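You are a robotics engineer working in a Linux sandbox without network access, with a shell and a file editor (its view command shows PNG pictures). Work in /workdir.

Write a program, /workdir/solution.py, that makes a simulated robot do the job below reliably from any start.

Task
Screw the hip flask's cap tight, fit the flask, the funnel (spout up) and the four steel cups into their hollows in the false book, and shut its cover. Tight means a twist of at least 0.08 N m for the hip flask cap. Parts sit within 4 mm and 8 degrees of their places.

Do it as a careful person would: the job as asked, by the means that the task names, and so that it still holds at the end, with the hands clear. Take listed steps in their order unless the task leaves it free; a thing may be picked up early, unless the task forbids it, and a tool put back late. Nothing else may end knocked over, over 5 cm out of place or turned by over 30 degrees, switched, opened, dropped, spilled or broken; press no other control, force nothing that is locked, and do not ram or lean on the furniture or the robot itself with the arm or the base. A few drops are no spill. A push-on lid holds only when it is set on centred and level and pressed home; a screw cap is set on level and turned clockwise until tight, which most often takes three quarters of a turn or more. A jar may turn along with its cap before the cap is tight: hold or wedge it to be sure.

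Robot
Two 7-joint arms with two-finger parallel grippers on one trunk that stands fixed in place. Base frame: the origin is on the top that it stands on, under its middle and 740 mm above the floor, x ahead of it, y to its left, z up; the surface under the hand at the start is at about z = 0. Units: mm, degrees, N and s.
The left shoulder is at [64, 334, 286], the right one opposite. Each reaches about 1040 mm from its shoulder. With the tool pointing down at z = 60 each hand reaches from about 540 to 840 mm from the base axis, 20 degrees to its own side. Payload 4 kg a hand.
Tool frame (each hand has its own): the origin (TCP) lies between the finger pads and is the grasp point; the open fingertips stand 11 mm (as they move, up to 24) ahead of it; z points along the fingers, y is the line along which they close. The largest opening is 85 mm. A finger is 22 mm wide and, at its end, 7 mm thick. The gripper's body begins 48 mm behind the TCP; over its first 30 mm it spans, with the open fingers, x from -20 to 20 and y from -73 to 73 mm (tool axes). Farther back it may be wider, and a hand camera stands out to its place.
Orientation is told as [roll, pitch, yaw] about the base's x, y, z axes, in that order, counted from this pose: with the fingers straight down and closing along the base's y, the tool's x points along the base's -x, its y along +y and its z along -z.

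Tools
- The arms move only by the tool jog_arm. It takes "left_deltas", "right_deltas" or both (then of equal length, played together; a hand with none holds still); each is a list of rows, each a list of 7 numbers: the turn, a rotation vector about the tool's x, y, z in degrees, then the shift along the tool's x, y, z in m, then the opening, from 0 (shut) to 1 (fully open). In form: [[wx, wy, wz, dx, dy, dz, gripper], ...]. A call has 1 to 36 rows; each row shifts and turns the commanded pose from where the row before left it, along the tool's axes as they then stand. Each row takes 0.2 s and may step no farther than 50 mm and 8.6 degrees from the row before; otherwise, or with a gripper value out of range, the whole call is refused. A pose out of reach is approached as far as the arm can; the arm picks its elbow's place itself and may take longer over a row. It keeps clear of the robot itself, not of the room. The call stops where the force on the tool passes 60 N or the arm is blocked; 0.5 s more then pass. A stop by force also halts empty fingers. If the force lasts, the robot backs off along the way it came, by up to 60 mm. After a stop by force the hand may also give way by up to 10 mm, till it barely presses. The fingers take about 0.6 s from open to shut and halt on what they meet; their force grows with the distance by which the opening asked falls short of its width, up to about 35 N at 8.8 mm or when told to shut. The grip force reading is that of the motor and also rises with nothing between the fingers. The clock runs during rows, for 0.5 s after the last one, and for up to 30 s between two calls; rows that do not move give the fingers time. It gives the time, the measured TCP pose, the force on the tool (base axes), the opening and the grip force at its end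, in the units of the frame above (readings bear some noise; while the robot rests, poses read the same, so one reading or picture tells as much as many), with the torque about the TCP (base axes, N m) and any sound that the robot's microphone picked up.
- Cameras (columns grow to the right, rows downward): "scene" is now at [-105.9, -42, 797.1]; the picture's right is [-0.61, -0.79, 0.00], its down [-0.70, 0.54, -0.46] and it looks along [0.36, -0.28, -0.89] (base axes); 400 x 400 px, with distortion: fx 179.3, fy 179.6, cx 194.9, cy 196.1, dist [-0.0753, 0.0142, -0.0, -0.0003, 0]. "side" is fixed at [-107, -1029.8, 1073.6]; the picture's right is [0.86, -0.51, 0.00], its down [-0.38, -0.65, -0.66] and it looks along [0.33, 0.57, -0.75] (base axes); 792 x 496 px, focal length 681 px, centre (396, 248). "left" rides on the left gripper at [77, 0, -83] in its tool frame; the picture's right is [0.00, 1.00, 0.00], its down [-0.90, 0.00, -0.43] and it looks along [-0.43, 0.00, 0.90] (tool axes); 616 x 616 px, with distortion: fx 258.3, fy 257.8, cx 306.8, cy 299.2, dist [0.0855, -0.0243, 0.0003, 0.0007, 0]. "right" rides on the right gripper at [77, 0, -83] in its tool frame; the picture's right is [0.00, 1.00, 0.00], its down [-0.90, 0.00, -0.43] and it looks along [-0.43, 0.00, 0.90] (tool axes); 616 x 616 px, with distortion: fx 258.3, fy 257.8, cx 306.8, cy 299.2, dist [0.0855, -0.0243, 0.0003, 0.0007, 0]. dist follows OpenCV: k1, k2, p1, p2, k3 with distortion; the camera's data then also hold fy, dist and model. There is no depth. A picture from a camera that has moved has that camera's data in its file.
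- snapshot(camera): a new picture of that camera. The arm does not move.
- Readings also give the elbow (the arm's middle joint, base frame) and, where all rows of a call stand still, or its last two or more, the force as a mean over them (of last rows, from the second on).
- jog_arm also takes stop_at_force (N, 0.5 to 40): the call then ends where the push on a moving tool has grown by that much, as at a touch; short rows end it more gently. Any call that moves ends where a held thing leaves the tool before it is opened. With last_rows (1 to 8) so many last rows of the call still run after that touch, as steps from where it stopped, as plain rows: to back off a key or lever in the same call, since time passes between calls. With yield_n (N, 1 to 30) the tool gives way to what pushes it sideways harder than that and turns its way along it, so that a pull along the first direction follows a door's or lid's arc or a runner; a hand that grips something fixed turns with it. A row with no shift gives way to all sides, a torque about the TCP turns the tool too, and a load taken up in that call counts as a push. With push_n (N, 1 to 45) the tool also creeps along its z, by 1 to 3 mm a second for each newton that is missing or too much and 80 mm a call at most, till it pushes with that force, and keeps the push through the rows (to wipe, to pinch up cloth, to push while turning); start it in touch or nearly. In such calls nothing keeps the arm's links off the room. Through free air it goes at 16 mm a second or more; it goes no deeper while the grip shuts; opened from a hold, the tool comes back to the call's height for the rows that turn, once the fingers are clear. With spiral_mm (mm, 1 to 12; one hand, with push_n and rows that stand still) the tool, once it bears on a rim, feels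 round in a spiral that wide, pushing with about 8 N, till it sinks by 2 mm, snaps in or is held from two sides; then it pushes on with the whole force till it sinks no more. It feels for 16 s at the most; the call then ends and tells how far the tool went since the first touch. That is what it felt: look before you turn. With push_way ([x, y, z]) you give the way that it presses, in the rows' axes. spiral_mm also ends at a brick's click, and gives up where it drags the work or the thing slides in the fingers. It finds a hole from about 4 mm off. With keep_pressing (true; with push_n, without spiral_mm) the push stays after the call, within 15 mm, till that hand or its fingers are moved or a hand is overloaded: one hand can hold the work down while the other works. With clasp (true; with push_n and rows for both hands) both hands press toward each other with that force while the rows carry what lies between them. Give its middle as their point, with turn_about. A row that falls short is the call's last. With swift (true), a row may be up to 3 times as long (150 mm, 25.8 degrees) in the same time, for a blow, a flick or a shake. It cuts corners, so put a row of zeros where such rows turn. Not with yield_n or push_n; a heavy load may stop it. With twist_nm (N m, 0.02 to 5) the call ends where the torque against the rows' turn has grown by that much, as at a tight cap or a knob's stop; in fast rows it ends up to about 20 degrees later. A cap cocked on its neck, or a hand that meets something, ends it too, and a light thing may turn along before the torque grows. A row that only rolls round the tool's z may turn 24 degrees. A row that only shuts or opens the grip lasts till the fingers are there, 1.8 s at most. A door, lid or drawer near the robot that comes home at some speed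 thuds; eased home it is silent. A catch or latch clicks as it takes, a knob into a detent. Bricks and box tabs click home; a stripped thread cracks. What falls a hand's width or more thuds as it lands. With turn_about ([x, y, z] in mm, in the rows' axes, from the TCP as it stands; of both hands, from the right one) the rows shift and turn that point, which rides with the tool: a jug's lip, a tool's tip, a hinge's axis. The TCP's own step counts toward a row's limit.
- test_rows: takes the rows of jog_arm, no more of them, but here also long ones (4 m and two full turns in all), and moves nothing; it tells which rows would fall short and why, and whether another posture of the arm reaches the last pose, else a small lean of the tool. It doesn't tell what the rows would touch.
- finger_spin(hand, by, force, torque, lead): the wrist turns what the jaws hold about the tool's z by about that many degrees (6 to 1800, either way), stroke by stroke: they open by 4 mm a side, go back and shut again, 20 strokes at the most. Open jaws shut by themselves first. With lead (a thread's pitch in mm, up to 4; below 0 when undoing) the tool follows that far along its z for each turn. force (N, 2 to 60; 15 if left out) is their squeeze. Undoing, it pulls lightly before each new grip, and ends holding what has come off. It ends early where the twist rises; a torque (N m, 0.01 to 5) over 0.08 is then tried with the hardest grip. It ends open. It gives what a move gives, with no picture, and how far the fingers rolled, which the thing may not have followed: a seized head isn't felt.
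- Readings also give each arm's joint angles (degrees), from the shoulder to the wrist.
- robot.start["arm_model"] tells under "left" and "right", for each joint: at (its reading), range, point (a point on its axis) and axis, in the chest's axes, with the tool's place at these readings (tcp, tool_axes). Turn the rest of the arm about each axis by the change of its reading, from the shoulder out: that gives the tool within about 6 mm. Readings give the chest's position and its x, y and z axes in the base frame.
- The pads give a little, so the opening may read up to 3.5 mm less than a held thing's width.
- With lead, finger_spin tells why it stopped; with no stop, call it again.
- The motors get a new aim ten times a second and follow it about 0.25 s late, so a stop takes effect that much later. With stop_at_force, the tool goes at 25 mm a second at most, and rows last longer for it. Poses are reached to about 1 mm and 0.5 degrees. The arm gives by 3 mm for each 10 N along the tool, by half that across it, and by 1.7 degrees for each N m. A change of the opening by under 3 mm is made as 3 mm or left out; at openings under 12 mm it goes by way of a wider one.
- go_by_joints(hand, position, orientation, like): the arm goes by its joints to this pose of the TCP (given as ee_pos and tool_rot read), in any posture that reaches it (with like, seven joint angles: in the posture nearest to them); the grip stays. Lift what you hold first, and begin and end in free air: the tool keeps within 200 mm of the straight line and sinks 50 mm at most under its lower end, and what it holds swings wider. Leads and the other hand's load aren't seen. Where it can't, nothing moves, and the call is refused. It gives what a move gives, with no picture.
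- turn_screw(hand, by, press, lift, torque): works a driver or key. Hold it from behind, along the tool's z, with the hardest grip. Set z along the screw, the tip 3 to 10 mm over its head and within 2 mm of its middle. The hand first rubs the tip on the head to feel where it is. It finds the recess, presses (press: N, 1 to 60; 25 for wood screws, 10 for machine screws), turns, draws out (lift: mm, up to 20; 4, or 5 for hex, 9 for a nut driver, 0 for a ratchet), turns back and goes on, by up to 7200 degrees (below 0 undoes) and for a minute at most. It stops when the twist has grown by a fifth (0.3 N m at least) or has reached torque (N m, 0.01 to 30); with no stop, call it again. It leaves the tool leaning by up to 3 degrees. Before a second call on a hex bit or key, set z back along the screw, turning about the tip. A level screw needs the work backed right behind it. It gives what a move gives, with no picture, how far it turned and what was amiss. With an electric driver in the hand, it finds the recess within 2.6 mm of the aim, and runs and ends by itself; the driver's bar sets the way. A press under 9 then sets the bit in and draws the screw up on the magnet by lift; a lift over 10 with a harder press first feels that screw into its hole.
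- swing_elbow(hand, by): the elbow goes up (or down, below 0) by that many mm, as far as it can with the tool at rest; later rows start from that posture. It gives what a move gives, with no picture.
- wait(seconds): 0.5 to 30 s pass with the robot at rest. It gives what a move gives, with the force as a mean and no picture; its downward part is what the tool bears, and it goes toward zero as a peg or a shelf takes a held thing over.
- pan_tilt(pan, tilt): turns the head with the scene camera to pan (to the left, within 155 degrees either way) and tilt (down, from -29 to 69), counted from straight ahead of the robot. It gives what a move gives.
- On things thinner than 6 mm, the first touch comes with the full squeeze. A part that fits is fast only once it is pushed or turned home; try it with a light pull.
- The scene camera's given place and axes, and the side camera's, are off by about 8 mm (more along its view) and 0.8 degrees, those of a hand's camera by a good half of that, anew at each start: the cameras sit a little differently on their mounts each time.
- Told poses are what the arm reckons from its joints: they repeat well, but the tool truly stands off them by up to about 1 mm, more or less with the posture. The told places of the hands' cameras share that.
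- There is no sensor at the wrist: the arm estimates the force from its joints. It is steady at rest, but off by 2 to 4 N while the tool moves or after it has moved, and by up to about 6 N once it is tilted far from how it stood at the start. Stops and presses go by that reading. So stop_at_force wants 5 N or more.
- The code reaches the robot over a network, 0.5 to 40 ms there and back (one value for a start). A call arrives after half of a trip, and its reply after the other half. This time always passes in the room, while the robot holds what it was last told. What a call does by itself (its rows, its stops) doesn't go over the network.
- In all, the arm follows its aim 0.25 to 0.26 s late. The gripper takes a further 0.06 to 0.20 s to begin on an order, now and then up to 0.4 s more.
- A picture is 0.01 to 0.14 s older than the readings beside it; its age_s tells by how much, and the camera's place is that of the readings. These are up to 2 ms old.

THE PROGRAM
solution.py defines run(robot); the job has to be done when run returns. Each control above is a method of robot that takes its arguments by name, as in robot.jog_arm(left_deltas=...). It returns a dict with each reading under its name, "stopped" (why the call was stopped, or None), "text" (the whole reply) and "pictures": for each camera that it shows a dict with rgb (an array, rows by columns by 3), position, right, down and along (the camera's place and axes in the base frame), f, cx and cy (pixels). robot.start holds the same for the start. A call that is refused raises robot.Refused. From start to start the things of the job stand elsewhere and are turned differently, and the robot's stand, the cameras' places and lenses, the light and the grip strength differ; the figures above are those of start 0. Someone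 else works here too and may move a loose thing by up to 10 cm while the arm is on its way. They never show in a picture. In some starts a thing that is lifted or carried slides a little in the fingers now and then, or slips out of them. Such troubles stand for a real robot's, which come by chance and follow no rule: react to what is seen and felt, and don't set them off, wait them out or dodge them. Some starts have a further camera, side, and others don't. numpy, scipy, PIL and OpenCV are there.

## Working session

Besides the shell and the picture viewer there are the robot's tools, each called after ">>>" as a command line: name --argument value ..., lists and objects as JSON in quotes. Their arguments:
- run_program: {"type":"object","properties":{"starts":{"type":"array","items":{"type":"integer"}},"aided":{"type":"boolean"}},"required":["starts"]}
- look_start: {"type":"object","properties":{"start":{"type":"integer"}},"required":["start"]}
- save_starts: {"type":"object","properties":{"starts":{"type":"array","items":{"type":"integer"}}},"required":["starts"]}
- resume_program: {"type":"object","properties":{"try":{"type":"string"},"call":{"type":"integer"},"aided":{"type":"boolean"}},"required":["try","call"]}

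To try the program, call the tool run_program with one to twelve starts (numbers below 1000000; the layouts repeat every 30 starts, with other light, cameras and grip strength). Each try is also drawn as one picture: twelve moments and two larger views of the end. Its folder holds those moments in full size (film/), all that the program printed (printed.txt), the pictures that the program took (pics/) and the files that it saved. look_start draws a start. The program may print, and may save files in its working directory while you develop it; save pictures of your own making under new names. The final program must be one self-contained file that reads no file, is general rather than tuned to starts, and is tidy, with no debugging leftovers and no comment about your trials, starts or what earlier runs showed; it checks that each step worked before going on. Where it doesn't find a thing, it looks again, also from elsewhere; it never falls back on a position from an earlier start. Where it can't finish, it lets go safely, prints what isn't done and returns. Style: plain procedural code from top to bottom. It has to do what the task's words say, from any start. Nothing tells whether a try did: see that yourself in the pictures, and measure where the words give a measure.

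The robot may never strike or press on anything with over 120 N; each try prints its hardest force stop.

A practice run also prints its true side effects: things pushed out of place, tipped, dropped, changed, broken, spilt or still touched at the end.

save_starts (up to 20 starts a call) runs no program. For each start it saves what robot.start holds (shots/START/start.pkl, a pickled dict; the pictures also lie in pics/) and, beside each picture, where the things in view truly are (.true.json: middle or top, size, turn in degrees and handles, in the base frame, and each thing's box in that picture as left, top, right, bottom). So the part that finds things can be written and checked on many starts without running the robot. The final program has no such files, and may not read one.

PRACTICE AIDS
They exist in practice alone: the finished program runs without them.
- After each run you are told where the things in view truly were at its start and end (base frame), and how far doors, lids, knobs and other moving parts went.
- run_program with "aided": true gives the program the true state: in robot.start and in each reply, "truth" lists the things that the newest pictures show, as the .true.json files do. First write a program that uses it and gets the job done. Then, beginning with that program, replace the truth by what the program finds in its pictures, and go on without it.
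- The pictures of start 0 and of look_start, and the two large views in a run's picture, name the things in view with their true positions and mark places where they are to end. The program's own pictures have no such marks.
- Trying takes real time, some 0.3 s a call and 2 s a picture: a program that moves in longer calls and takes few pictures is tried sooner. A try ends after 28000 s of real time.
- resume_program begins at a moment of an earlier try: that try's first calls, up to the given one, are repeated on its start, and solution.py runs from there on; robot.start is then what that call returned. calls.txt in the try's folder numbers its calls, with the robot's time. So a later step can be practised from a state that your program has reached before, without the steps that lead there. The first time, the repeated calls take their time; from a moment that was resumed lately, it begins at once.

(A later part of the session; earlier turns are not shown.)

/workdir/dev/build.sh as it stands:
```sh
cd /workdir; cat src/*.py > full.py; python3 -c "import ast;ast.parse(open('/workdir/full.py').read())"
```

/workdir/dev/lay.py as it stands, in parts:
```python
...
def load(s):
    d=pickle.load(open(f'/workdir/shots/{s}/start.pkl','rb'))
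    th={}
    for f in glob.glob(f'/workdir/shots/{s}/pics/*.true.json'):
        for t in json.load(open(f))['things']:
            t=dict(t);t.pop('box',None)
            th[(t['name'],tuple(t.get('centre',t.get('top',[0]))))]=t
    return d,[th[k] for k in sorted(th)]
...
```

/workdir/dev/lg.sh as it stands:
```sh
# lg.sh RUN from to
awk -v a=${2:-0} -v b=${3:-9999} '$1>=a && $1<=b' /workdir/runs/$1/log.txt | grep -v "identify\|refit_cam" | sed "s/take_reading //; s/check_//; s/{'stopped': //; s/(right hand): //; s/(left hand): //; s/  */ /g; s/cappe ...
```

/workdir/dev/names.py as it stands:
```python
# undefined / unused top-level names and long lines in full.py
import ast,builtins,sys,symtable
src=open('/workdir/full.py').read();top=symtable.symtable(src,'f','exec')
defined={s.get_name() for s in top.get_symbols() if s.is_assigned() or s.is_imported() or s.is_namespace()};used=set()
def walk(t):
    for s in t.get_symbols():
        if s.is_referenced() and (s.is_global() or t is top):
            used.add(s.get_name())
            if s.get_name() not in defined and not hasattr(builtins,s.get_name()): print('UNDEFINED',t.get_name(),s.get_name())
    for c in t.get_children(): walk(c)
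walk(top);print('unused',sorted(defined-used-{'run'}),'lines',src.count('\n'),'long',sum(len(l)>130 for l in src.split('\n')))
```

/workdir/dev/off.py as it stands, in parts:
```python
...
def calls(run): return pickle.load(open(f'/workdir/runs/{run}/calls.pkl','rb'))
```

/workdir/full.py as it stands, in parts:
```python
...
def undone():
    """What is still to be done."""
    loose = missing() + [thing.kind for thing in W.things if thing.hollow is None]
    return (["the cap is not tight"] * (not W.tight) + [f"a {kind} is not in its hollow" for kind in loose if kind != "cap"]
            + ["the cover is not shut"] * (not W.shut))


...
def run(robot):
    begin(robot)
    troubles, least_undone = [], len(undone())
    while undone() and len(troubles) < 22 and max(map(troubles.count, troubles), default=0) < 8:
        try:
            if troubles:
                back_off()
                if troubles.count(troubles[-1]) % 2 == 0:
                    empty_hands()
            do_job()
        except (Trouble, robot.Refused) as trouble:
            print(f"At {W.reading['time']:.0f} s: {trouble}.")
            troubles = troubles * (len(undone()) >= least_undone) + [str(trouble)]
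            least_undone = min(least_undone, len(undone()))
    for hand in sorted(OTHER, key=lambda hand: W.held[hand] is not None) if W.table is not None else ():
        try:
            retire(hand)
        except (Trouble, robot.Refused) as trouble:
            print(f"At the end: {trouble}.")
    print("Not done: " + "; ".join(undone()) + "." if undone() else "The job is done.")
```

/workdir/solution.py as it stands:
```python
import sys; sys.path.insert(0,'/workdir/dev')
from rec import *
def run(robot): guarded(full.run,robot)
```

>>> run_program --starts '[211,212,213,214,215,216,217,218,219,220,221,222]' --aided true

```text
start 211: the program ran to its end; ended at 715 s after 429 calls; force stops 0; side effects: none; picture: runs/055_start211/film.png
truly, at the start (base frame, mm): false book middle [263.0, -226.0, 24.0], turned -43.0 degrees; hip flask middle [300.0, -461.0, 53.0], turned 120.0 degrees; small steel funnel middle [458.0, -560.0, 19.0], turned -47.0 degrees; steel cup middle [448.0, -724.0, 18.0], turned 81.0 degrees; steel cup middle [343.0, -545.0, 18.0], turned -164.0 degrees; steel cup middle [-20.0, -225.0, 18.0], turned -172.0 degrees; steel cup middle [38.0, -149.0, 18.0], turned -93.0 degrees; hip flask cap middle [196.0, -526.0, 8.0], turned 129.0 degrees
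truly, at the end (base frame, mm): false book middle [265.0, -227.0, 24.0], turned -44.0 degrees; hip flask middle [218.0, -233.0, 16.0], turned 136.0 degrees; small steel funnel middle [296.0, -152.0, 25.0], turned -91.0 degrees; steel cup middle [280.0, -279.0, 24.0], turned 36.0 degrees; steel cup middle [317.0, -240.0, 24.0], turned 92.0 degrees; steel cup middle [241.0, -318.0, 24.0], turned 114.0 degrees; hip flask cap middle [253.0, -196.0, 16.0], turned 136.0 degrees
truly, parts that move: book cover turns from 0 (shut) to 150 (open) degrees: 150 at the start, -0 to 150 on the way, -0 at the end
The job is done.
real 1065 sim 715.4 MB 399

start 212: the program ran to its end; ended at 855 s after 500 calls; force stops 0; side effects: none; picture: runs/055_start212/film.png
truly, at the start (base frame, mm): false book middle [252.0, -166.0, 24.0], turned -48.0 degrees; hip flask middle [275.0, -371.0, 53.0], turned -154.0 degrees; small steel funnel middle [222.0, -527.0, 19.0], turned 127.0 degrees; steel cup middle [357.0, -511.0, 18.0], turned 84.0 degrees; steel cup middle [374.0, -331.0, 18.0], turned -147.0 degrees; steel cup middle [-10.0, -210.0, 18.0], turned 1.0 degrees; hip flask cap middle [369.0, -435.0, 8.0], turned 154.0 degrees; book cover middle [138.0, -42.0, 94.0], turned to 150.0 degrees (shut 0.0, open 150.0)
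truly, at the end (base frame, mm): false book middle [252.0, -167.0, 24.0], turned -48.0 degrees; hip flask middle [204.0, -170.0, 16.0], turned 133.0 degrees; small steel funnel middle [288.0, -94.0, 25.0], turned 93.0 degrees; steel cup middle [304.0, -183.0, 24.0], turned 36.0 degrees; steel cup middle [263.0, -218.0, 24.0], turned -149.0 degrees; steel cup middle [223.0, -256.0, 24.0], turned -62.0 degrees; steel cup middle [342.0, -147.0, 24.0], turned 77.0 degrees; hip flask cap middle [241.0, -135.0, 16.0], turned -47.0 degrees
truly, parts that move: book cover turns from 0 (shut) to 150 (open) degrees: 150 at the start, -0 to 150 on the way, -0 at the end
At 686 s: the cup did not come to lie between the fingers.
The job is done.
real 1120 sim 854.9 MB 372

start 213: the program ran to its end; ended at 542 s after 346 calls; force stops 0; side effects: none; picture: runs/055_start213/film.png
truly, at the start (base frame, mm): false book middle [351.0, -331.0, 24.0], turned -132.0 degrees; hip flask middle [683.0, -646.0, 53.0], turned 156.0 degrees; small steel funnel middle [533.0, -551.0, 19.0], turned 14.0 degrees; steel cup middle [254.0, -513.0, 18.0], turned -19.0 degrees; steel cup middle [357.0, -668.0, 18.0], turned 86.0 degrees; steel cup middle [177.0, -203.0, 18.0], turned -23.0 degrees; steel cup middle [173.0, -454.0, 18.0], turned -130.0 degrees; hip flask cap middle [438.0, -543.0, 8.0], turned -114.0 degrees; book cover middle [464.0, -206.0, 94.0], turned to 150.0 degrees (shut 0.0, open 150.0)
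truly, at the end (base frame, mm): false book middle [349.0, -333.0, 24.0], turned -133.0 degrees; hip flask middle [343.0, -286.0, 16.0], turned -133.0 degrees; small steel funnel middle [426.0, -362.0, 25.0], turned 2.0 degrees; steel cup middle [299.0, -348.0, 24.0], turned 88.0 degrees; steel cup middle [339.0, -385.0, 24.0], turned 89.0 degrees; steel cup middle [378.0, -421.0, 24.0], turned -109.0 degrees; steel cup middle [259.0, -312.0, 24.0], turned -98.0 degrees; hip flask cap middle [380.0, -320.0, 16.0], turned 47.0 degrees
truly, parts that move: book cover turns from 0 (shut) to 150 (open) degrees: 150 at the start, -0 to 150 on the way, -0 at the end
The job is done.
real 844 sim 541.9 MB 304

start 214: the program ran to its end; ended at 596 s after 390 calls; force stops 0; side effects: none; picture: runs/055_start214/film.png
truly, at the start (base frame, mm): false book middle [478.0, -371.0, 24.0], turned -4.0 degrees; hip flask middle [641.0, -434.0, 10.0], turned 136.0 degrees; small steel funnel middle [566.0, -788.0, 19.0], turned 42.0 degrees; steel cup middle [538.0, -557.0, 18.0], turned 179.0 degrees; steel cup middle [587.0, -494.0, 18.0], turned -16.0 degrees; steel cup middle [131.0, -440.0, 18.0], turned 81.0 degrees; steel cup middle [147.0, -301.0, 18.0], turned -158.0 degrees; hip flask cap middle [562.0, -678.0, 8.0], turned 64.0 degrees; book cover middle [310.0, -359.0, 94.0], turned to 150.0 degrees (shut 0.0, open 150.0)
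truly, at the end (base frame, mm): false book middle [478.0, -370.0, 24.0], turned -4.0 degrees; hip flask middle [446.0, -404.0, 16.0], turned 176.0 degrees; small steel funnel middle [453.0, -292.0, 25.0], turned 84.0 degrees; steel cup middle [526.0, -345.0, 24.0], turned -109.0 degrees; steel cup middle [522.0, -400.0, 24.0], turned -10.0 degrees; steel cup middle [530.0, -291.0, 24.0], turned 18.0 degrees; steel cup middle [519.0, -453.0, 24.0], turned 17.0 degrees; hip flask cap middle [449.0, -354.0, 16.0], turned 176.0 degrees
truly, parts that move: book cover turns from 0 (shut) to 150 (open) degrees: 150 at the start, -0 to 150 on the way, -0 at the end
At 292 s: the capped flask has slipped out of the fingers.
The job is done.
real 888 sim 595.7 MB 324

start 215: the program ran to its end; ended at 581 s after 361 calls; force stops 0; side effects: none; picture: runs/055_start215/film.png
truly, at the start (base frame, mm): false book middle [333.0, -263.0, 24.0], turned -152.0 degrees; hip flask middle [274.0, -496.0, 53.0], turned 73.0 degrees; small steel funnel middle [324.0, -612.0, 19.0], turned -169.0 degrees; steel cup middle [447.0, -592.0, 18.0], turned -32.0 degrees; steel cup middle [574.0, -619.0, 18.0], turned -121.0 degrees; steel cup middle [199.0, -49.0, 18.0], turned -155.0 degrees; steel cup middle [0.0, -128.0, 18.0], turned 76.0 degrees; hip flask cap middle [245.0, -565.0, 8.0], turned 116.0 degrees; book cover middle [481.0, -185.0, 94.0], turned to 150.0 degrees (shut 0.0, open 150.0)
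truly, at the end (base frame, mm): false book middle [329.0, -264.0, 24.0], turned -153.0 degrees; hip flask middle [340.0, -218.0, 16.0], turned -153.0 degrees; small steel funnel middle [391.0, -319.0, 25.0], turned -127.0 degrees; steel cup middle [302.0, -309.0, 24.0], turned 160.0 degrees; steel cup middle [276.0, -260.0, 24.0], turned -168.0 degrees; steel cup middle [325.0, -358.0, 24.0], turned 157.0 degrees; steel cup middle [252.0, -213.0, 24.0], turned -17.0 degrees; hip flask cap middle [363.0, -263.0, 16.0], turned 27.0 degrees
truly, parts that move: book cover turns from 0 (shut) to 150 (open) degrees: 150 at the start, -0 to 150 on the way, -0 at the end
At 144 s: the cap did not come to lie between the fingers.
The job is done.
real 896 sim 581.1 MB 320

start 216: the program ran to its end; ended at 625 s after 404 calls; force stops 0; side effects: none; picture: runs/055_start216/film.png
truly, at the start (base frame, mm): false book middle [412.0, -383.0, 24.0], turned -10.0 degrees; hip flask middle [543.0, -520.0, 53.0], turned 23.0 degrees; small steel funnel middle [576.0, -741.0, 19.0], turned 53.0 degrees; steel cup middle [474.0, -651.0, 18.0], turned 112.0 degrees; steel cup middle [625.0, -485.0, 18.0], turned -130.0 degrees; steel cup middle [181.0, -446.0, 18.0], turned -134.0 degrees; steel cup middle [158.0, -207.0, 18.0], turned -29.0 degrees; hip flask cap middle [338.0, -610.0, 8.0], turned 161.0 degrees; book cover middle [247.0, -353.0, 94.0], turned to 150.0 degrees (shut 0.0, open 150.0)
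truly, at the end (base frame, mm): false book middle [412.0, -383.0, 24.0], turned -10.0 degrees; hip flask middle [376.0, -415.0, 16.0], turned -11.0 degrees; small steel funnel middle [397.0, -303.0, 25.0], turned 88.0 degrees; steel cup middle [463.0, -364.0, 24.0], turned -138.0 degrees; steel cup middle [453.0, -418.0, 24.0], turned -95.0 degrees; steel cup middle [472.0, -311.0, 24.0], turned -145.0 degrees; steel cup middle [444.0, -470.0, 24.0], turned 5.0 degrees; hip flask cap middle [386.0, -365.0, 16.0], turned -11.0 degrees
truly, parts that move: book cover turns from 0 (shut) to 150 (open) degrees: 150 at the start, -0 to 150 on the way, -0 at the end
The job is done.
real 983 sim 624.7 MB 316

start 217: the program ran to its end; ended at 793 s after 495 calls; force stops 0; side effects: none; picture: runs/055_start217/film.png
truly, at the start (base frame, mm): false book middle [523.0, -479.0, 24.0], turned -18.0 degrees; hip flask middle [644.0, -656.0, 10.0], turned 69.0 degrees; small steel funnel middle [442.0, -734.0, 19.0], turned -126.0 degrees; steel cup middle [435.0, -619.0, 18.0], turned 51.0 degrees; steel cup middle [726.0, -597.0, 18.0], turned 35.0 degrees; steel cup middle [141.0, -508.0, 18.0], turned 130.0 degrees; steel cup middle [118.0, -255.0, 18.0], turned -142.0 degrees; hip flask cap middle [551.0, -755.0, 9.0], turned 84.0 degrees; book cover middle [363.0, -427.0, 94.0], turned to 150.0 degrees (shut 0.0, open 150.0)
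truly, at the end (base frame, mm): false book middle [525.0, -479.0, 24.0], turned -17.0 degrees; hip flask middle [486.0, -506.0, 16.0], turned 163.0 degrees; small steel funnel middle [520.0, -398.0, 25.0], turned -35.0 degrees; steel cup middle [578.0, -467.0, 24.0], turned 121.0 degrees; steel cup middle [561.0, -518.0, 24.0], turned 64.0 degrees; steel cup middle [544.0, -570.0, 24.0], turned -94.0 degrees; steel cup middle [594.0, -414.0, 24.0], turned 26.0 degrees; hip flask cap middle [501.0, -457.0, 16.0], turned -17.0 degrees
truly, parts that move: book cover turns from 0 (shut) to 150 (open) degrees: 150 at the start, -0 to 150 on the way, -0 at the end
At 178 s: the flask is not where it was.
At 400 s: the capped flask has slipped out of the fingers.
At 668 s: the cup did not come to lie between the fingers.
The job is done.
real 1183 sim 792.7 MB 345

start 218: the program ran to its end; ended at 569 s after 363 calls; force stops 0; side effects: none; picture: runs/055_start218/film.png
truly, at the start (base frame, mm): false book middle [250.0, -574.0, 24.0], turned -107.0 degrees; hip flask middle [44.0, -589.0, 53.0], turned -128.0 degrees; small steel funnel middle [309.0, -793.0, 19.0], turned 122.0 degrees; steel cup middle [116.0, -757.0, 18.0], turned 95.0 degrees; steel cup middle [24.0, -899.0, 18.0], turned 90.0 degrees; steel cup middle [26.0, -412.0, 18.0], turned 162.0 degrees; steel cup middle [9.0, -171.0, 18.0], turned 178.0 degrees; hip flask cap middle [209.0, -855.0, 8.0], turned -145.0 degrees; book cover middle [299.0, -413.0, 94.0], turned to 150.0 degrees (shut 0.0, open 150.0)
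truly, at the end (base frame, mm): false book middle [250.0, -574.0, 24.0], turned -107.0 degrees; hip flask middle [224.0, -535.0, 16.0], turned -107.0 degrees; small steel funnel middle [332.0, -567.0, 25.0], turned 180.0 degrees; steel cup middle [263.0, -626.0, 24.0], turned 124.0 degrees; steel cup middle [211.0, -610.0, 24.0], turned 164.0 degrees; steel cup middle [315.0, -642.0, 24.0], turned 130.0 degrees; steel cup middle [160.0, -594.0, 24.0], turned 161.0 degrees; hip flask cap middle [273.0, -550.0, 16.0], turned 73.0 degrees; right binocular barrel middle [148.0, 398.0, 57.0], turned -78.0 degrees
truly, parts that move: book cover turns from 0 (shut) to 150 (open) degrees: 150 at the start, -0 to 150 on the way, -0 at the end
The job is done.
real 906 sim 569.0 MB 328

start 219: the program ran to its end; ended at 534 s after 324 calls; force stops 0; side effects: none; picture: runs/055_start219/film.png
truly, at the start (base frame, mm): false book middle [387.0, -287.0, 24.0], turned -77.0 degrees; hip flask middle [272.0, -589.0, 53.0], turned 12.0 degrees; small steel funnel middle [363.0, -573.0, 19.0], turned -133.0 degrees; steel cup middle [285.0, -454.0, 18.0], turned -139.0 degrees; steel cup middle [483.0, -530.0, 18.0], turned 156.0 degrees; steel cup middle [158.0, -81.0, 18.0], turned 53.0 degrees; steel cup middle [31.0, -206.0, 18.0], turned 104.0 degrees; hip flask cap middle [373.0, -664.0, 8.0], turned -16.0 degrees; book cover middle [349.0, -123.0, 94.0], turned to 150.0 degrees (shut 0.0, open 150.0)
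truly, at the end (base frame, mm): false book middle [387.0, -287.0, 24.0], turned -77.0 degrees; hip flask middle [345.0, -266.0, 16.0], turned -78.0 degrees; small steel funnel middle [455.0, -241.0, 25.0], turned -45.0 degrees; steel cup middle [371.0, -339.0, 24.0], turned -141.0 degrees; steel cup middle [424.0, -325.0, 24.0], turned -177.0 degrees; steel cup middle [476.0, -314.0, 24.0], turned 21.0 degrees; steel cup middle [318.0, -351.0, 24.0], turned 101.0 degrees; hip flask cap middle [394.0, -256.0, 16.0], turned 102.0 degrees
truly, parts that move: book cover turns from 0 (shut) to 150 (open) degrees: 150 at the start, -0 to 150 on the way, -0 at the end
The job is done.
real 811 sim 533.7 MB 311

start 220: the program ran to its end; ended at 629 s after 381 calls; force stops 0; side effects: none; picture: runs/055_start220/film.png
truly, at the start (base frame, mm): false book middle [292.0, -217.0, 24.0], turned 110.0 degrees; hip flask middle [398.0, -596.0, 53.0], turned -56.0 degrees; small steel funnel middle [159.0, -384.0, 19.0], turned 112.0 degrees; steel cup middle [358.0, -516.0, 18.0], turned -38.0 degrees; steel cup middle [224.0, -448.0, 18.0], turned -7.0 degrees; steel cup middle [-84.0, -234.0, 18.0], turned -54.0 degrees; steel cup middle [222.0, -38.0, 18.0], turned -57.0 degrees; hip flask cap middle [355.0, -632.0, 8.0], turned 22.0 degrees; book cover middle [349.0, -375.0, 94.0], turned to 150.0 degrees (shut 0.0, open 150.0)
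truly, at the end (base frame, mm): false book middle [289.0, -211.0, 24.0], turned 110.0 degrees; hip flask middle [334.0, -227.0, 16.0], turned 110.0 degrees; small steel funnel middle [227.0, -266.0, 25.0], turned -140.0 degrees; steel cup middle [249.0, -177.0, 24.0], turned 116.0 degrees; steel cup middle [198.0, -195.0, 24.0], turned 41.0 degrees; steel cup middle [351.0, -141.0, 24.0], turned 176.0 degrees; steel cup middle [300.0, -159.0, 24.0], turned 53.0 degrees; hip flask cap middle [286.0, -244.0, 16.0], turned 110.0 degrees
truly, parts that move: book cover turns from 0 (shut) to 150 (open) degrees: 150 at the start, -0 to 150 on the way, -0 at the end
The job is done.
real 916 sim 628.6 MB 307

start 221: the program ran to its end; ended at 587 s after 373 calls; force stops 0; side effects: none; picture: runs/055_start221/film.png
truly, at the start (base frame, mm): false book middle [328.0, -314.0, 24.0], turned 64.0 degrees; hip flask middle [417.0, -562.0, 53.0], turned -84.0 degrees; small steel funnel middle [609.0, -590.0, 19.0], turned -18.0 degrees; steel cup middle [353.0, -662.0, 18.0], turned 170.0 degrees; steel cup middle [587.0, -485.0, 18.0], turned 98.0 degrees; steel cup middle [167.0, -426.0, 18.0], turned -89.0 degrees; steel cup middle [125.0, -189.0, 18.0], turned -125.0 degrees; hip flask cap middle [462.0, -407.0, 8.0], turned -24.0 degrees; book cover middle [255.0, -465.0, 94.0], turned to 150.0 degrees (shut 0.0, open 150.0)
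truly, at the end (base frame, mm): false book middle [327.0, -314.0, 24.0], turned 65.0 degrees; hip flask middle [348.0, -356.0, 16.0], turned -115.0 degrees; small steel funnel middle [247.0, -309.0, 25.0], turned -138.0 degrees; steel cup middle [324.0, -261.0, 24.0], turned -81.0 degrees; steel cup middle [372.0, -284.0, 24.0], turned 87.0 degrees; steel cup middle [420.0, -307.0, 24.0], turned -127.0 degrees; steel cup middle [275.0, -238.0, 24.0], turned 104.0 degrees; hip flask cap middle [302.0, -334.0, 16.0], turned 65.0 degrees
truly, parts that move: book cover turns from 0 (shut) to 150 (open) degrees: 150 at the start, -0 to 150 on the way, -0 at the end
The job is done.
real 955 sim 587.0 MB 307

start 222: the program ran to its end; ended at 663 s after 395 calls; force stops 0; side effects: none; picture: runs/055_start222/film.png
truly, at the start (base frame, mm): false book middle [327.0, -376.0, 24.0], turned -85.0 degrees; hip flask middle [583.0, -518.0, 53.0], turned 80.0 degrees; small steel funnel middle [517.0, -646.0, 19.0], turned -20.0 degrees; steel cup middle [409.0, -630.0, 18.0], turned -95.0 degrees; steel cup middle [604.0, -717.0, 18.0], turned 163.0 degrees; steel cup middle [-16.0, -237.0, 18.0], turned 5.0 degrees; steel cup middle [80.0, -133.0, 18.0], turned 0.0 degrees; hip flask cap middle [586.0, -657.0, 8.0], turned -9.0 degrees; book cover middle [312.0, -209.0, 94.0], turned to 150.0 degrees (shut 0.0, open 150.0)
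truly, at the end (base frame, mm): false book middle [326.0, -379.0, 24.0], turned -86.0 degrees; hip flask middle [288.0, -352.0, 16.0], turned -85.0 degrees; small steel funnel middle [401.0, -343.0, 25.0], turned 43.0 degrees; steel cup middle [357.0, -422.0, 24.0], turned -75.0 degrees; steel cup middle [303.0, -426.0, 24.0], turned -87.0 degrees; steel cup middle [248.0, -431.0, 24.0], turned -6.0 degrees; steel cup middle [411.0, -418.0, 24.0], turned -52.0 degrees; hip flask cap middle [338.0, -347.0, 16.0], turned 95.0 degrees
truly, parts that move: book cover turns from 0 (shut) to 150 (open) degrees: 150 at the start, -0 to 150 on the way, -0 at the end
At 133 s: the cap has slipped out of the fingers.
At 569 s: the cup is not where it was.
The job is done.
real 1044 sim 662.7 MB 330
```

```bash
cd /workdir/dev; cat tight.sh; sh tight.sh 055; for a in "212 660 690" "215 125 146" "217 645 670"; do set -- $a; sh lg.sh 055_start$1 $2 $3 170 | grep -v "go_by\|swing_e"; echo; done
```

```text
for r in /workdir/runs/$1_*; do echo -n "${r##*start}: "; grep "set_cap_on z\|tighten_cap \[" $r/log.txt | tail -2 | python3 -c "
import sys,re
o=[]
for l in sys.stdin:
    v=eval(l[l.index('['):l.index(']')+1])
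    o.append((round((v[1][1]-v[0][1])%360),v[1][0]-v[0][0]) if len(v)==2 else None)
print(o,end='; ')"; done; echo
211: [(177, 71.0), (56, 50.0)]; 212: [(178, 71.0), (179, 51.0)]; 213: [(247, 70.0), (243, 51.0)]; 214: [(322, 71.0), (321, 51.0)]; 215: [(223, 71.0), (224, 51.0)]; 216: [(299, 71.0), (300, 51.0)]; 217: [(211, 71.0), (212, 51.0)]; 218: [(177, 72.0), (177, 50.0)]; 219: [(132, 72.0), (134, 50.0)]; 220: [(343, 71.0), (343, 51.0)]; 221: [(205, 70.0), (206, 50.0)]; 222: [(125, 70.0), (124, 51.0)]; 
660.0 cover_angle 91.25 0.81 
662.2 swing_cover None 91.0 (48s)
662.2 PLAN cup [ 93 -79 0] left tilt 0 w6 cost 68 cover 91 final False to [461 -53 0] (4s)
677.9 resting cup [0.58, 0.54] err[-1.3 -0.7 0.5] tilt 0/0 
689.5 back_off (2s)

126.9 find_things missing [] pics 14 (197s)
136.4 resting cap [0.58, 0.69] err[-0.1 0.3 -0.5] tilt 0/0 
144.4 set_cap_on TROUBLE the cap did not come to lie between the fingers [0.58, 0.69]
144.4 start_cap TROUBLE the cap did not come to lie between the fingers [0.58, 0.69]
144.4 back_off 

647.9 right [543.3, -566.2, 53.3] 'row 6 FORCE'} 
651.5 sits_in_hollow cup n1 0.59 0.49 True 
651.5 set_down right [ 541 -568 6] (35s)
651.5 PLAN cup [ 117 -254 0] right tilt -45 w37 cost 29 cover 150 final True to [ 593 -414 6] 
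658.7 resting cup [0.71, 0.61] err[-1.5 0.7 0.5] tilt 0/0 
667.6 back_off 
```

```bash
cd /workdir/dev && grep -n "set_cap_on\|tighten_cap" ../runs/055_start211/log.txt | cut -c1-150; python3 - <<'EOF'
import pickle,numpy as np
for run,a,b,name in(('212',677,690,'steel cup'),('215',136,145,'hip flask cap'),('217',658,668,'steel cup')):
    C=pickle.load(open(f'/workdir/runs/055_start{run}/calls.pkl','rb'))
    for n,nm,o,h in C:
        if a<o['time']<b:
            hand='left' if run=='212' else 'right';p=np.array(o[hand+'_ee_pos'])
            T=[t['centre'] for t in o.get('truth') or [] if t['name']==name]
            print(run,o['time'],p,o[hand+'_width'],min(T,key=lambda c:np.linalg.norm(p-c)) if T else None)
C=pickle.load(open(f'/workdir/runs/055_start211/calls.pkl','rb'))
for n,nm,o,h in C:
    T={t['name']:t for t in o.get('truth') or []}
    if nm=='finger_spin': print(o['time'],[(T[k]['centre'],T[k]['yaw'],T[k]['tilt']) for k in('hip flask','hip flask cap') if k in T],{k:str(v)[:150] for k,v in o.items() if not k.startswith(('left','right','chest','head','time','truth')) and v})
EOF
sed -n 60,206p ../src/80_cap.py
```

```text
89:286.9 set_cap_on z105.4 [(53.0, 120.0), (124.0, -63.0)] (34s)
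104:392.9 tighten_cap [(87.0, -120.0), (137.0, -64.0)] (162s)
212 677.9 [ 89.8 -93.9 120.7] 20.0 [223.0, -256.0, 24.0]
212 679.2 [ 87.6 -94.8  83.7] 20.0 [44.0, -95.0, 18.0]
212 681.2 [ 88.  -94.2  51.1] 20.0 [44.0, -95.0, 18.0]
212 682.3 [ 87.9 -94.1  51.2] 0.0 [44.0, -95.0, 18.0]
212 683.4 [ 87.9 -94.2  51.1] 20.0 [44.0, -95.0, 18.0]
212 684.5 [ 87.8 -94.1  71.4] 20.0 [44.0, -95.0, 18.0]
212 685.9 [ 87.7 -94.3 121.2] 20.0 [44.0, -95.0, 18.0]
212 687.0 [ 87.8 -94.2 121.2] 28.1 [44.0, -95.0, 18.0]
212 688.1 [ 87.6 -94.2 141.6] 28.1 [44.0, -95.0, 18.0]
212 689.5 [ 87.3 -94.4 191.5] 28.1 [44.0, -95.0, 18.0]
215 136.4 [ 244.4 -564.2   96.9] 32.5 [245.0, -565.0, 8.0]
215 137.8 [ 244.6 -564.1   59. ] 32.5 [245.0, -565.0, 8.0]
215 139.8 [ 245.1 -564.6   26.3] 32.5 [328.0, -551.0, 8.0]
215 140.9 [ 245.1 -564.5   26.2] 9.1 [328.0, -551.0, 8.0]
215 142.0 [ 245.  -564.5   26.1] 32.5 [328.0, -551.0, 8.0]
215 143.1 [ 245.1 -564.8   47. ] 32.5 [328.0, -551.0, 8.0]
215 144.4 [ 245. -565.   97.] 32.5 [328.0, -551.0, 8.0]
217 658.7 [ 158.3 -212.6   95.9] 50.8 [118.0, -255.0, 18.0]
217 660.0 [ 138.7 -231.    68.9] 50.8 [86.0, -208.0, 18.0]
217 662.1 [ 122.2 -248.2   44.7] 50.8 [71.0, -187.0, 18.0]
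217 663.8 [ 122.6 -247.8   44.8] 26.7 [71.0, -187.0, 18.0]
217 665.1 [ 122.5 -247.8   44.7] 50.8 [71.0, -187.0, 18.0]
217 666.2 [ 132.3 -237.6   58.6] 50.8 [71.0, -187.0, 18.0]
217 667.6 [ 158.  -212.8   94.9] 50.8 [71.0, -187.0, 18.0]
385.1 [([304.0, -467.0, 87.0], -120.0, 0), ([304.0, -467.0, 137.0], -64.0, 0)] {'stopped': 'the twist at the wrist rose to the torque asked for', 'fingers rolled': '93.0', 'strokes': '4'}

def flask_below(flask, view, reach):
    """The pose of the standing flask in a picture taken from over its neck, however it is turned."""
    place = flask.pose[:3, 3] * (1, 1, 0)
    pose, score = fit_resting("flask", 0, place, [view], screens_near(place, [view], [flask]), reach)
    if score < 0.28:
        lose(flask, "does not stand where it did")
    return min(spun("flask", pose), key=lambda like: length(step_between(flask.pose, like)))


def set_cap_on(hand, flask, cap):
    """Fetch the cap and set it level on the neck, with the wrist wound back."""
    if cap.grip is None:
        ways = [way for way in ways_to_take(cap) if way[2].packs and way[1] == hand]
        if not ways:
            raise Trouble("the cap cannot be taken from above")
        take(hand, cap, *min(ways, key=lambda way: way[0])[2:4])
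    over = frame(apply(flask.pose, (NECK_TOP + 35) * UP))
    travel(hand, solve(hand, turning_poses(hand, over, over @ cap.first_grip)[0]))
    spin = turn("z", np.degrees(np.arctan2(cap.pose[1, 0], cap.pose[0, 0])))
    for height in (10, 3):
        flask.pose = flask_below(flask, check_held(hand), 9)
        if not W.grip[hand].packs:
            raise Trouble("the cap has slid in the fingers")
        settle(hand, frame(apply(flask.pose, (NECK_TOP + height) * UP)) @ spin @ cap.grip)
    jog(hand, [shift(z=-12) @ W.aim[hand]], 1.5, stop_at_force=7)


def start_cap():
    """Set the cap on the standing flask and give it its first turn. It has caught if the flask can be lifted by it."""
    find_missing("flask", "cap")
    flask, cap = the("flask"), the("cap")
    hand = ready_cap(cap)
    stand_flask(hand, flask)
    set_cap_on(hand, flask, cap)
    move(hand, rest_of_turn(hand, turning_poses(hand, frame(cap.pose[:3, 3]), W.aim[hand])), push_n=6)
    W.aim[hand] = tool_pose(hand)
    flask.pose = flask_below(flask, look(hand), 6)
    hanging = inverse(tool_pose(hand)) @ flask.pose
    move(hand, shift(z=[3, 10, 30, 60]) @ W.aim[hand] @ turn("z", [0, 0, 0, -30]), 10, rest=1)
    view = look(hand)
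    bodies = screens_near(flask.pose[:3, 3], [view], [flask, cap])
    left_behind, lifted = (refine("flask", pose, [view], bodies, pose, (1.5, 1.5, 1.5, 0, 0, 4))[1]
                           for pose in (flask.pose, view.tool @ hanging))
    if lifted < left_behind:
        raise Trouble("the cap has not caught on the thread")
    W.things = [thing for thing in W.things if thing is not cap]
    W.parts = ["capped flask"] + PARTS[2:]
    flask.kind, flask.pose = "capped flask", view.tool @ hanging
    note_grip(hand, flask, grips_for(flask.kind)[0], inverse(hanging))


def meeting(hand, flask):
    """Where to hold the flask by its cap, as low as can be, for the other hand to grip its body: the pose and that grip."""
    helper, spots = OTHER[hand], table_cells(50, 0)
    spots = spots[(inland(spots) > 110) & (length((spots - W.shoulder[helper])[:, :2]) < 1020)]
    heights, yaws = combinations((12, 35, 70, 110, 160), np.arange(0, 360, 15))
    poses = (frame(spots)[:, None] @ shift(z=heights) @ turn("z", yaws)).reshape(-1, 4, 4)
    joints = solve(hand, poses @ flask.grip)
    poses = poses[in_range(joints) & (joints[:, 5] < 30) & (strain(joints) < 0.7)]
    holds = [new_grip(past(height, depth, tilt), tilt, width, yaw)
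             for tilt, height in ((90, 45), (75, 38), (-90, 50), (-75, 50), (-60, 50))
             for depth, width, yaw in ((5, 20, 0), (14, 58, 90))]
    bodies = {side: obstacles(side, [flask], other_arm=False) for side in OTHER}
    costs, postures = map(np.array, zip(*[grip_costs(helper, flask.kind, poses, hold, bodies[helper], 24, 8) for hold in holds]))
    costs += poses[:, 2, 3] / 12 + length(poses[:, :3, 3] - flask.pose[:3, 3]) / 100
    found = []
    for i, j in zip(*np.unravel_index(np.argsort(costs, None)[:min(np.isfinite(costs).sum(), 400)], costs.shape)):
        turning = solve(hand, poses[j] @ turn("z", -np.arange(0, 121, 20)) @ flask.grip)
        room = min(clearance(hand, turning, 18, arm_solids(helper, postures[i, j])[:7]).min(),
                   clearance(hand, turning, 18, bodies[hand], load_spheres(flask)).min())
        if room > 8:
            found.append((costs[i, j] + 100 / room, poses[j], holds[i]))
        if len(found) == 20:
            break
    if not found:
        raise Trouble("there is no place where both hands reach the flask")
    return min(found, key=lambda choice: choice[0])[1:]


def hold_body(hand, flask):
    """Bring the flask, which hangs by its cap from the hand, between the fingers of the other hand."""
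    helper = OTHER[hand]
    pose, hold = meeting(hand, flask)
    W.shunned.append((helper, pose @ hold.pose))
    travel(hand, solve(hand, pose @ flask.grip))
    check_held(hand)
    settle(hand, pose @ flask.grip)
    set_opening(helper, hold.width + 24)
    travel(helper, follow(helper, pose @ hold.pose @ shift(z=[0, -BACK_OFF]))[0][1])
    move(helper, [pose @ hold.pose], 6, rest=1, stop_at_force=12)
    settle(helper, pose @ hold.pose)
    if abs(set_opening(helper, hold.width - 10) - hold.width) > 4.5:
        let_go(helper, hold.width + 24)
        raise Trouble("the other hand has not got hold of the flask")
    return hold


def hand_over(hand, grip):
    """Note that what a hand held is now borne by the other one."""
    thing, W.held[hand] = W.held[hand], None
    note_grip(OTHER[hand], thing, grip, inverse(thing.pose) @ tool_pose(OTHER[hand]))


def tighten_cap():
    """Hold the flask's body in one hand and turn the cap with the other till the wrist feels that it is tight."""
    find_missing("capped flask")
    flask = the("capped flask")
    by_cap = grips_for(flask.kind)[0]
    hand = next((hand for hand in OTHER if W.held[hand] is flask and W.grip[hand].width == by_cap.width), None)
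    if hand is None:
        hand = nearest_hand()
        stand_flask(hand, flask)
        take(hand, flask, by_cap, min(spun(flask.kind, flask.pose), key=lambda pose: abs(solve(hand, pose @ by_cap.pose)[5])))
    helper, hold = OTHER[hand], hold_body(hand, flask)
    poses = turning_poses(hand, flask.pose, W.aim[hand])
    clear = clearance(hand, solve(hand, poses), 30, obstacles(hand, other_arm=False) + arm_solids(helper)[:7]) > 4
    runs = np.cumsum(~clear)
    poses = poses[clear & (runs == runs[-len(rest_of_turn(hand, poses))])]
    hand_over(hand, hold)
    turned, stroke = 0, rest_of_turn(hand, poses)
    while turned < 450:
        move(hand, shift(z=-PITCH * (turned + 8 * np.arange(len(stroke))).clip(0, 450) / 360) @ stroke)
        turned, stroke = turned + 8 * (len(stroke) - 1), poses
        if turned < 450:
            stroke = poses[-(470 - turned) // 8 - 1:]
            set_opening(hand, 30)
            move(hand, shift(z=-PITCH * turned / 360) @ stroke[::-1])
            set_opening(hand, 0)
    for torque in (0.2, 0.2, 0.15, 0.15, 0.1):
        why = take_reading(hand, W.robot.finger_spin(hand=hand, by=120, force=30, torque=torque, lead=PITCH))
        W.aim[hand], W.opening[hand] = tool_pose(hand), W.reading[hand + "_width"]
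        if why and "torque asked for" in why:
            break
    else:
        raise Trouble("the cap does not get tight")
    if abs(W.reading[helper + "_width"] - hold.width) > 4.5:
        lose(flask, "has slipped out of the fingers")
    W.tight = True
    settle(hand, shift(z=-PITCH * 1.2) @ rest_of_turn(hand, poses)[0])
    if abs(set_opening(hand, 0) - by_cap.width) > 4.5:
        raise Trouble("the cap is not between the fingers")
    hand_over(helper, by_cap)
    let_go(helper, hold.width + 24)
    check_held(hand)
```

```bash
cd /workdir && grep -n "#" full.py | grep -v -- "-----" | cut -c1-150; grep -n -i "open(\|pickle\|truth\|import \|print(" full.py; sed -n 76,112p src/30_cam.py; sed -n 36,56p src/40_book.py; sed -n 50,66p src/75_cover.py
```

```text
16:# The arms, planned with the elbow straight up: base turn, shoulder, elbow, forearm roll, wrist bend, hand roll.
26:# The book, in its own frame: origin under its middle, x from the hinge to the fore edge.
45:# What is known of the robot and the room. It is filled in by begin().
294:        # The insert round the flask's hollow and its notches. The fingertips may touch down on it.
810:# The ways in which each thing can rest on a level top. The first is upright; at -90 the flask is on its narrow side.
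912:        # From close by, the cup's floor shows through its mouth.
1558:    # The wall is known only roughly, but it cannot be nearer than a thing that lies before it.
5:from functools import lru_cache
6:from itertools import product
8:import cv2
9:import numpy as np
10:from scipy import ndimage
11:from scipy.spatial.transform import Rotation
2521:            print(f"At {W.reading['time']:.0f} s: {trouble}.")
2528:            print(f"At the end: {trouble}.")
2529:    print("Not done: " + "; ".join(undone()) + "." if undone() else "The job is done.")
# ---------------------------------------------------------------- the table

def grain_heading(views):
    """The heading of the wood's grain under the cameras. It runs roughly along the table."""
    votes = np.zeros(360)
    for view in views:
        points = grid_points(shift(*eye(view)[:2]), (-350, 350), (-350, 350), 2)
        shade = sample(colours(view), project(view, points))[..., 0]
        slope = ndimage.gaussian_filter(shade, 1, order=(1, 0)) + 1j * ndimage.gaussian_filter(shade, 1, order=(0, 1))
        streak = ndimage.gaussian_filter(-slope ** 2 / (np.abs(slope) ** 2 + 1e-6), 8)[in_sight(view, points)]
        votes += np.histogram(np.angle(streak, deg=True), 360, (-180, 180), weights=np.abs(streak) ** 2)[0]
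    return (np.argmax(ndimage.gaussian_filter1d(votes, 4, mode="wrap")) - 179.5) / 2


def table_edge(views, heading, known, breadth):
    """How clearly, and how far out along a heading, the wood's warm colour ends beyond the places known to be on it."""
    pitch, start = 6, apply(turn("z", -heading), known)[:, 0].max() + 10
    points = grid_points(turn("z", heading), (start, start + 1100), breadth, pitch)
    scores = []
    for view in views:
        visible = in_sight(view, points, view.screens + book_solids())
        warmth = sample(colours(view), project(view, points))[..., 1]
        drop = np.ma.array(warmth[:-3] - warmth[3:], mask=~(visible[:-3] & visible[3:]))
        scores.append(np.ma.median(drop, 1).filled(0) * np.minimum(drop.count(1) * pitch / 400, 1))
    score = np.max(scores, 0)
    first = np.argmax((score > 0.6 * score.max()) & (score == ndimage.maximum_filter1d(score, 7)))
    return score[first], start + (first + 1.5) * pitch if score.max() > 0.1 else start + 300


def find_table(views):
    """Find the end of the table on which the book lies, and fence off the wall and the table's other end.

    The table's frame has x along its length and y toward the far side, where the wall is.
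    """
    feet = np.array(list(W.shoulder.values()))
    W.grain = grain_heading([view for view in views if view.name in OTHER])
    views = [view for view in views if view.name == "scene"]


def spot_book(view):
    """The book's rough pose, from its pattern of dark insert and yellow hollows, and how well that matches."""
    pitch, span = 5, (-1000, 1001)
    points = grid_points(np.eye(4), (-300, 1001), span, pitch, INSERT_TOP)
    colour = sample(colours(view), project(view, points))
    warmth = np.where(in_sight(view, points), colour[..., 1], np.median(colours(view)[..., 1])).astype(np.float32)
    best = -1.0, None
    for yaw in range(0, 360, 6):
        x, y = np.moveaxis(grid_points(turn("z", -yaw), (-150, 151), (-150, 151), pitch)[..., :2], -1, 0)
        yellow = (np.abs(x + 29) < np.where(y < 6, 30, 12)) & (np.abs(y + 31) < 60)
        for hollow in CUP_HOLLOWS + [FUNNEL_HOLLOW]:
            yellow |= np.hypot(x - hollow[0], y - hollow[1]) < 16
        pattern = np.where(yellow, 1.5, np.where((np.abs(x) < 74) & (np.abs(y) < 107), -1.0, 0.0)).astype(np.float32)
        match = cv2.matchTemplate(warmth, cv2.GaussianBlur(pattern, (0, 0), 0.8), cv2.TM_CCOEFF_NORMED)
        i, j = np.unravel_index(np.argmax(match), match.shape)
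        if match[i, j] > best[0]:
            best = match[i, j], shift(*points[i + 30, j + 30, :2]) @ turn("z", yaw)
    return best

    points, inward = polygon_edge([(40, -122), (COVER_WIDTH, -122), (COVER_WIDTH, 122), (40, 122)], 0, 6)
    points, inward = points[inward[:, 0] < 0.5], inward[inward[:, 0] < 0.5]
    angles = np.arange(0, COVER_OPEN + 0.1, 0.25)
    border, ahead, outside = (apply(cover_frame(angles), points + 1.5 * inward + step)
                              for step in (0, np.cross(UP, inward), -inward))
    found, count = 0, 12
    for view in views:
        red = cv2.GaussianBlur(colours(view) @ np.float32([0, -1, 2]), (0, 0), 0.7)
        red = np.clip((red - np.median(red[view.blind == 0])) / 0.15 - 1, 0, 1)
        pixels, normals = edge_normals(view, border, ahead - border, outside - border)
        beside = pixels + normals * (2 + 5 * view.focal[0] / length(border - eye(view)))[..., None]
        shows = in_sight(view, border, [body for body in view.screens if body.name not in ("book", "cover")])
        shows &= np.abs(unit(apply(inverse(cover_frame(angles)), eye(view))[:, ::2])[:, 1:]) > 0.15
        found, count = found + np.sum((sample(red, pixels) - sample(red, beside)) * shows, 1), count + shows.sum(1)
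    return angles[np.argmax(found / count)], np.max(found / count)
```

```bash
cd /workdir/dev && python3 - <<'EOF'
import re
p='/workdir/src/90_run.py';s=open(p).read()
if 'mishaps' not in s:
    s=s.replace("    troubles, least_undone = [], len(undone())\n","    troubles, least_undone = [], len(undone())\n    # A fit or a plan that has nothing to go by ends in one of the last two.\n    mishaps = Trouble, robot.Refused, ValueError, IndexError\n")
    s=s.replace("except (Trouble, robot.Refused) as trouble:","except mishaps as trouble:")
    open(p,'w').write(s)
EOF
sh build.sh; python3 names.py; tail -24 ../full.py; cd ..; cp full.py solution.py; cp full.py dev/full_056.py
```

```text
unused [] lines 2531 long 0


def run(robot):
    begin(robot)
    troubles, least_undone = [], len(undone())
    # A fit or a plan that has nothing to go by ends in one of the last two.
    mishaps = Trouble, robot.Refused, ValueError, IndexError
    while undone() and len(troubles) < 22 and max(map(troubles.count, troubles), default=0) < 8:
        try:
            if troubles:
                back_off()
                if troubles.count(troubles[-1]) % 2 == 0:
                    empty_hands()
            do_job()
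        except mishaps as trouble:
            print(f"At {W.reading['time']:.0f} s: {trouble}.")
            troubles = troubles * (len(undone()) >= least_undone) + [str(trouble)]
            least_undone = min(least_undone, len(undone()))
    for hand in sorted(OTHER, key=lambda hand: W.held[hand] is not None) if W.table is not None else ():
        try:
            retire(hand)
        except mishaps as trouble:
            print(f"At the end: {trouble}.")
    print("Not done: " + "; ".join(undone()) + "." if undone() else "The job is done.")
```

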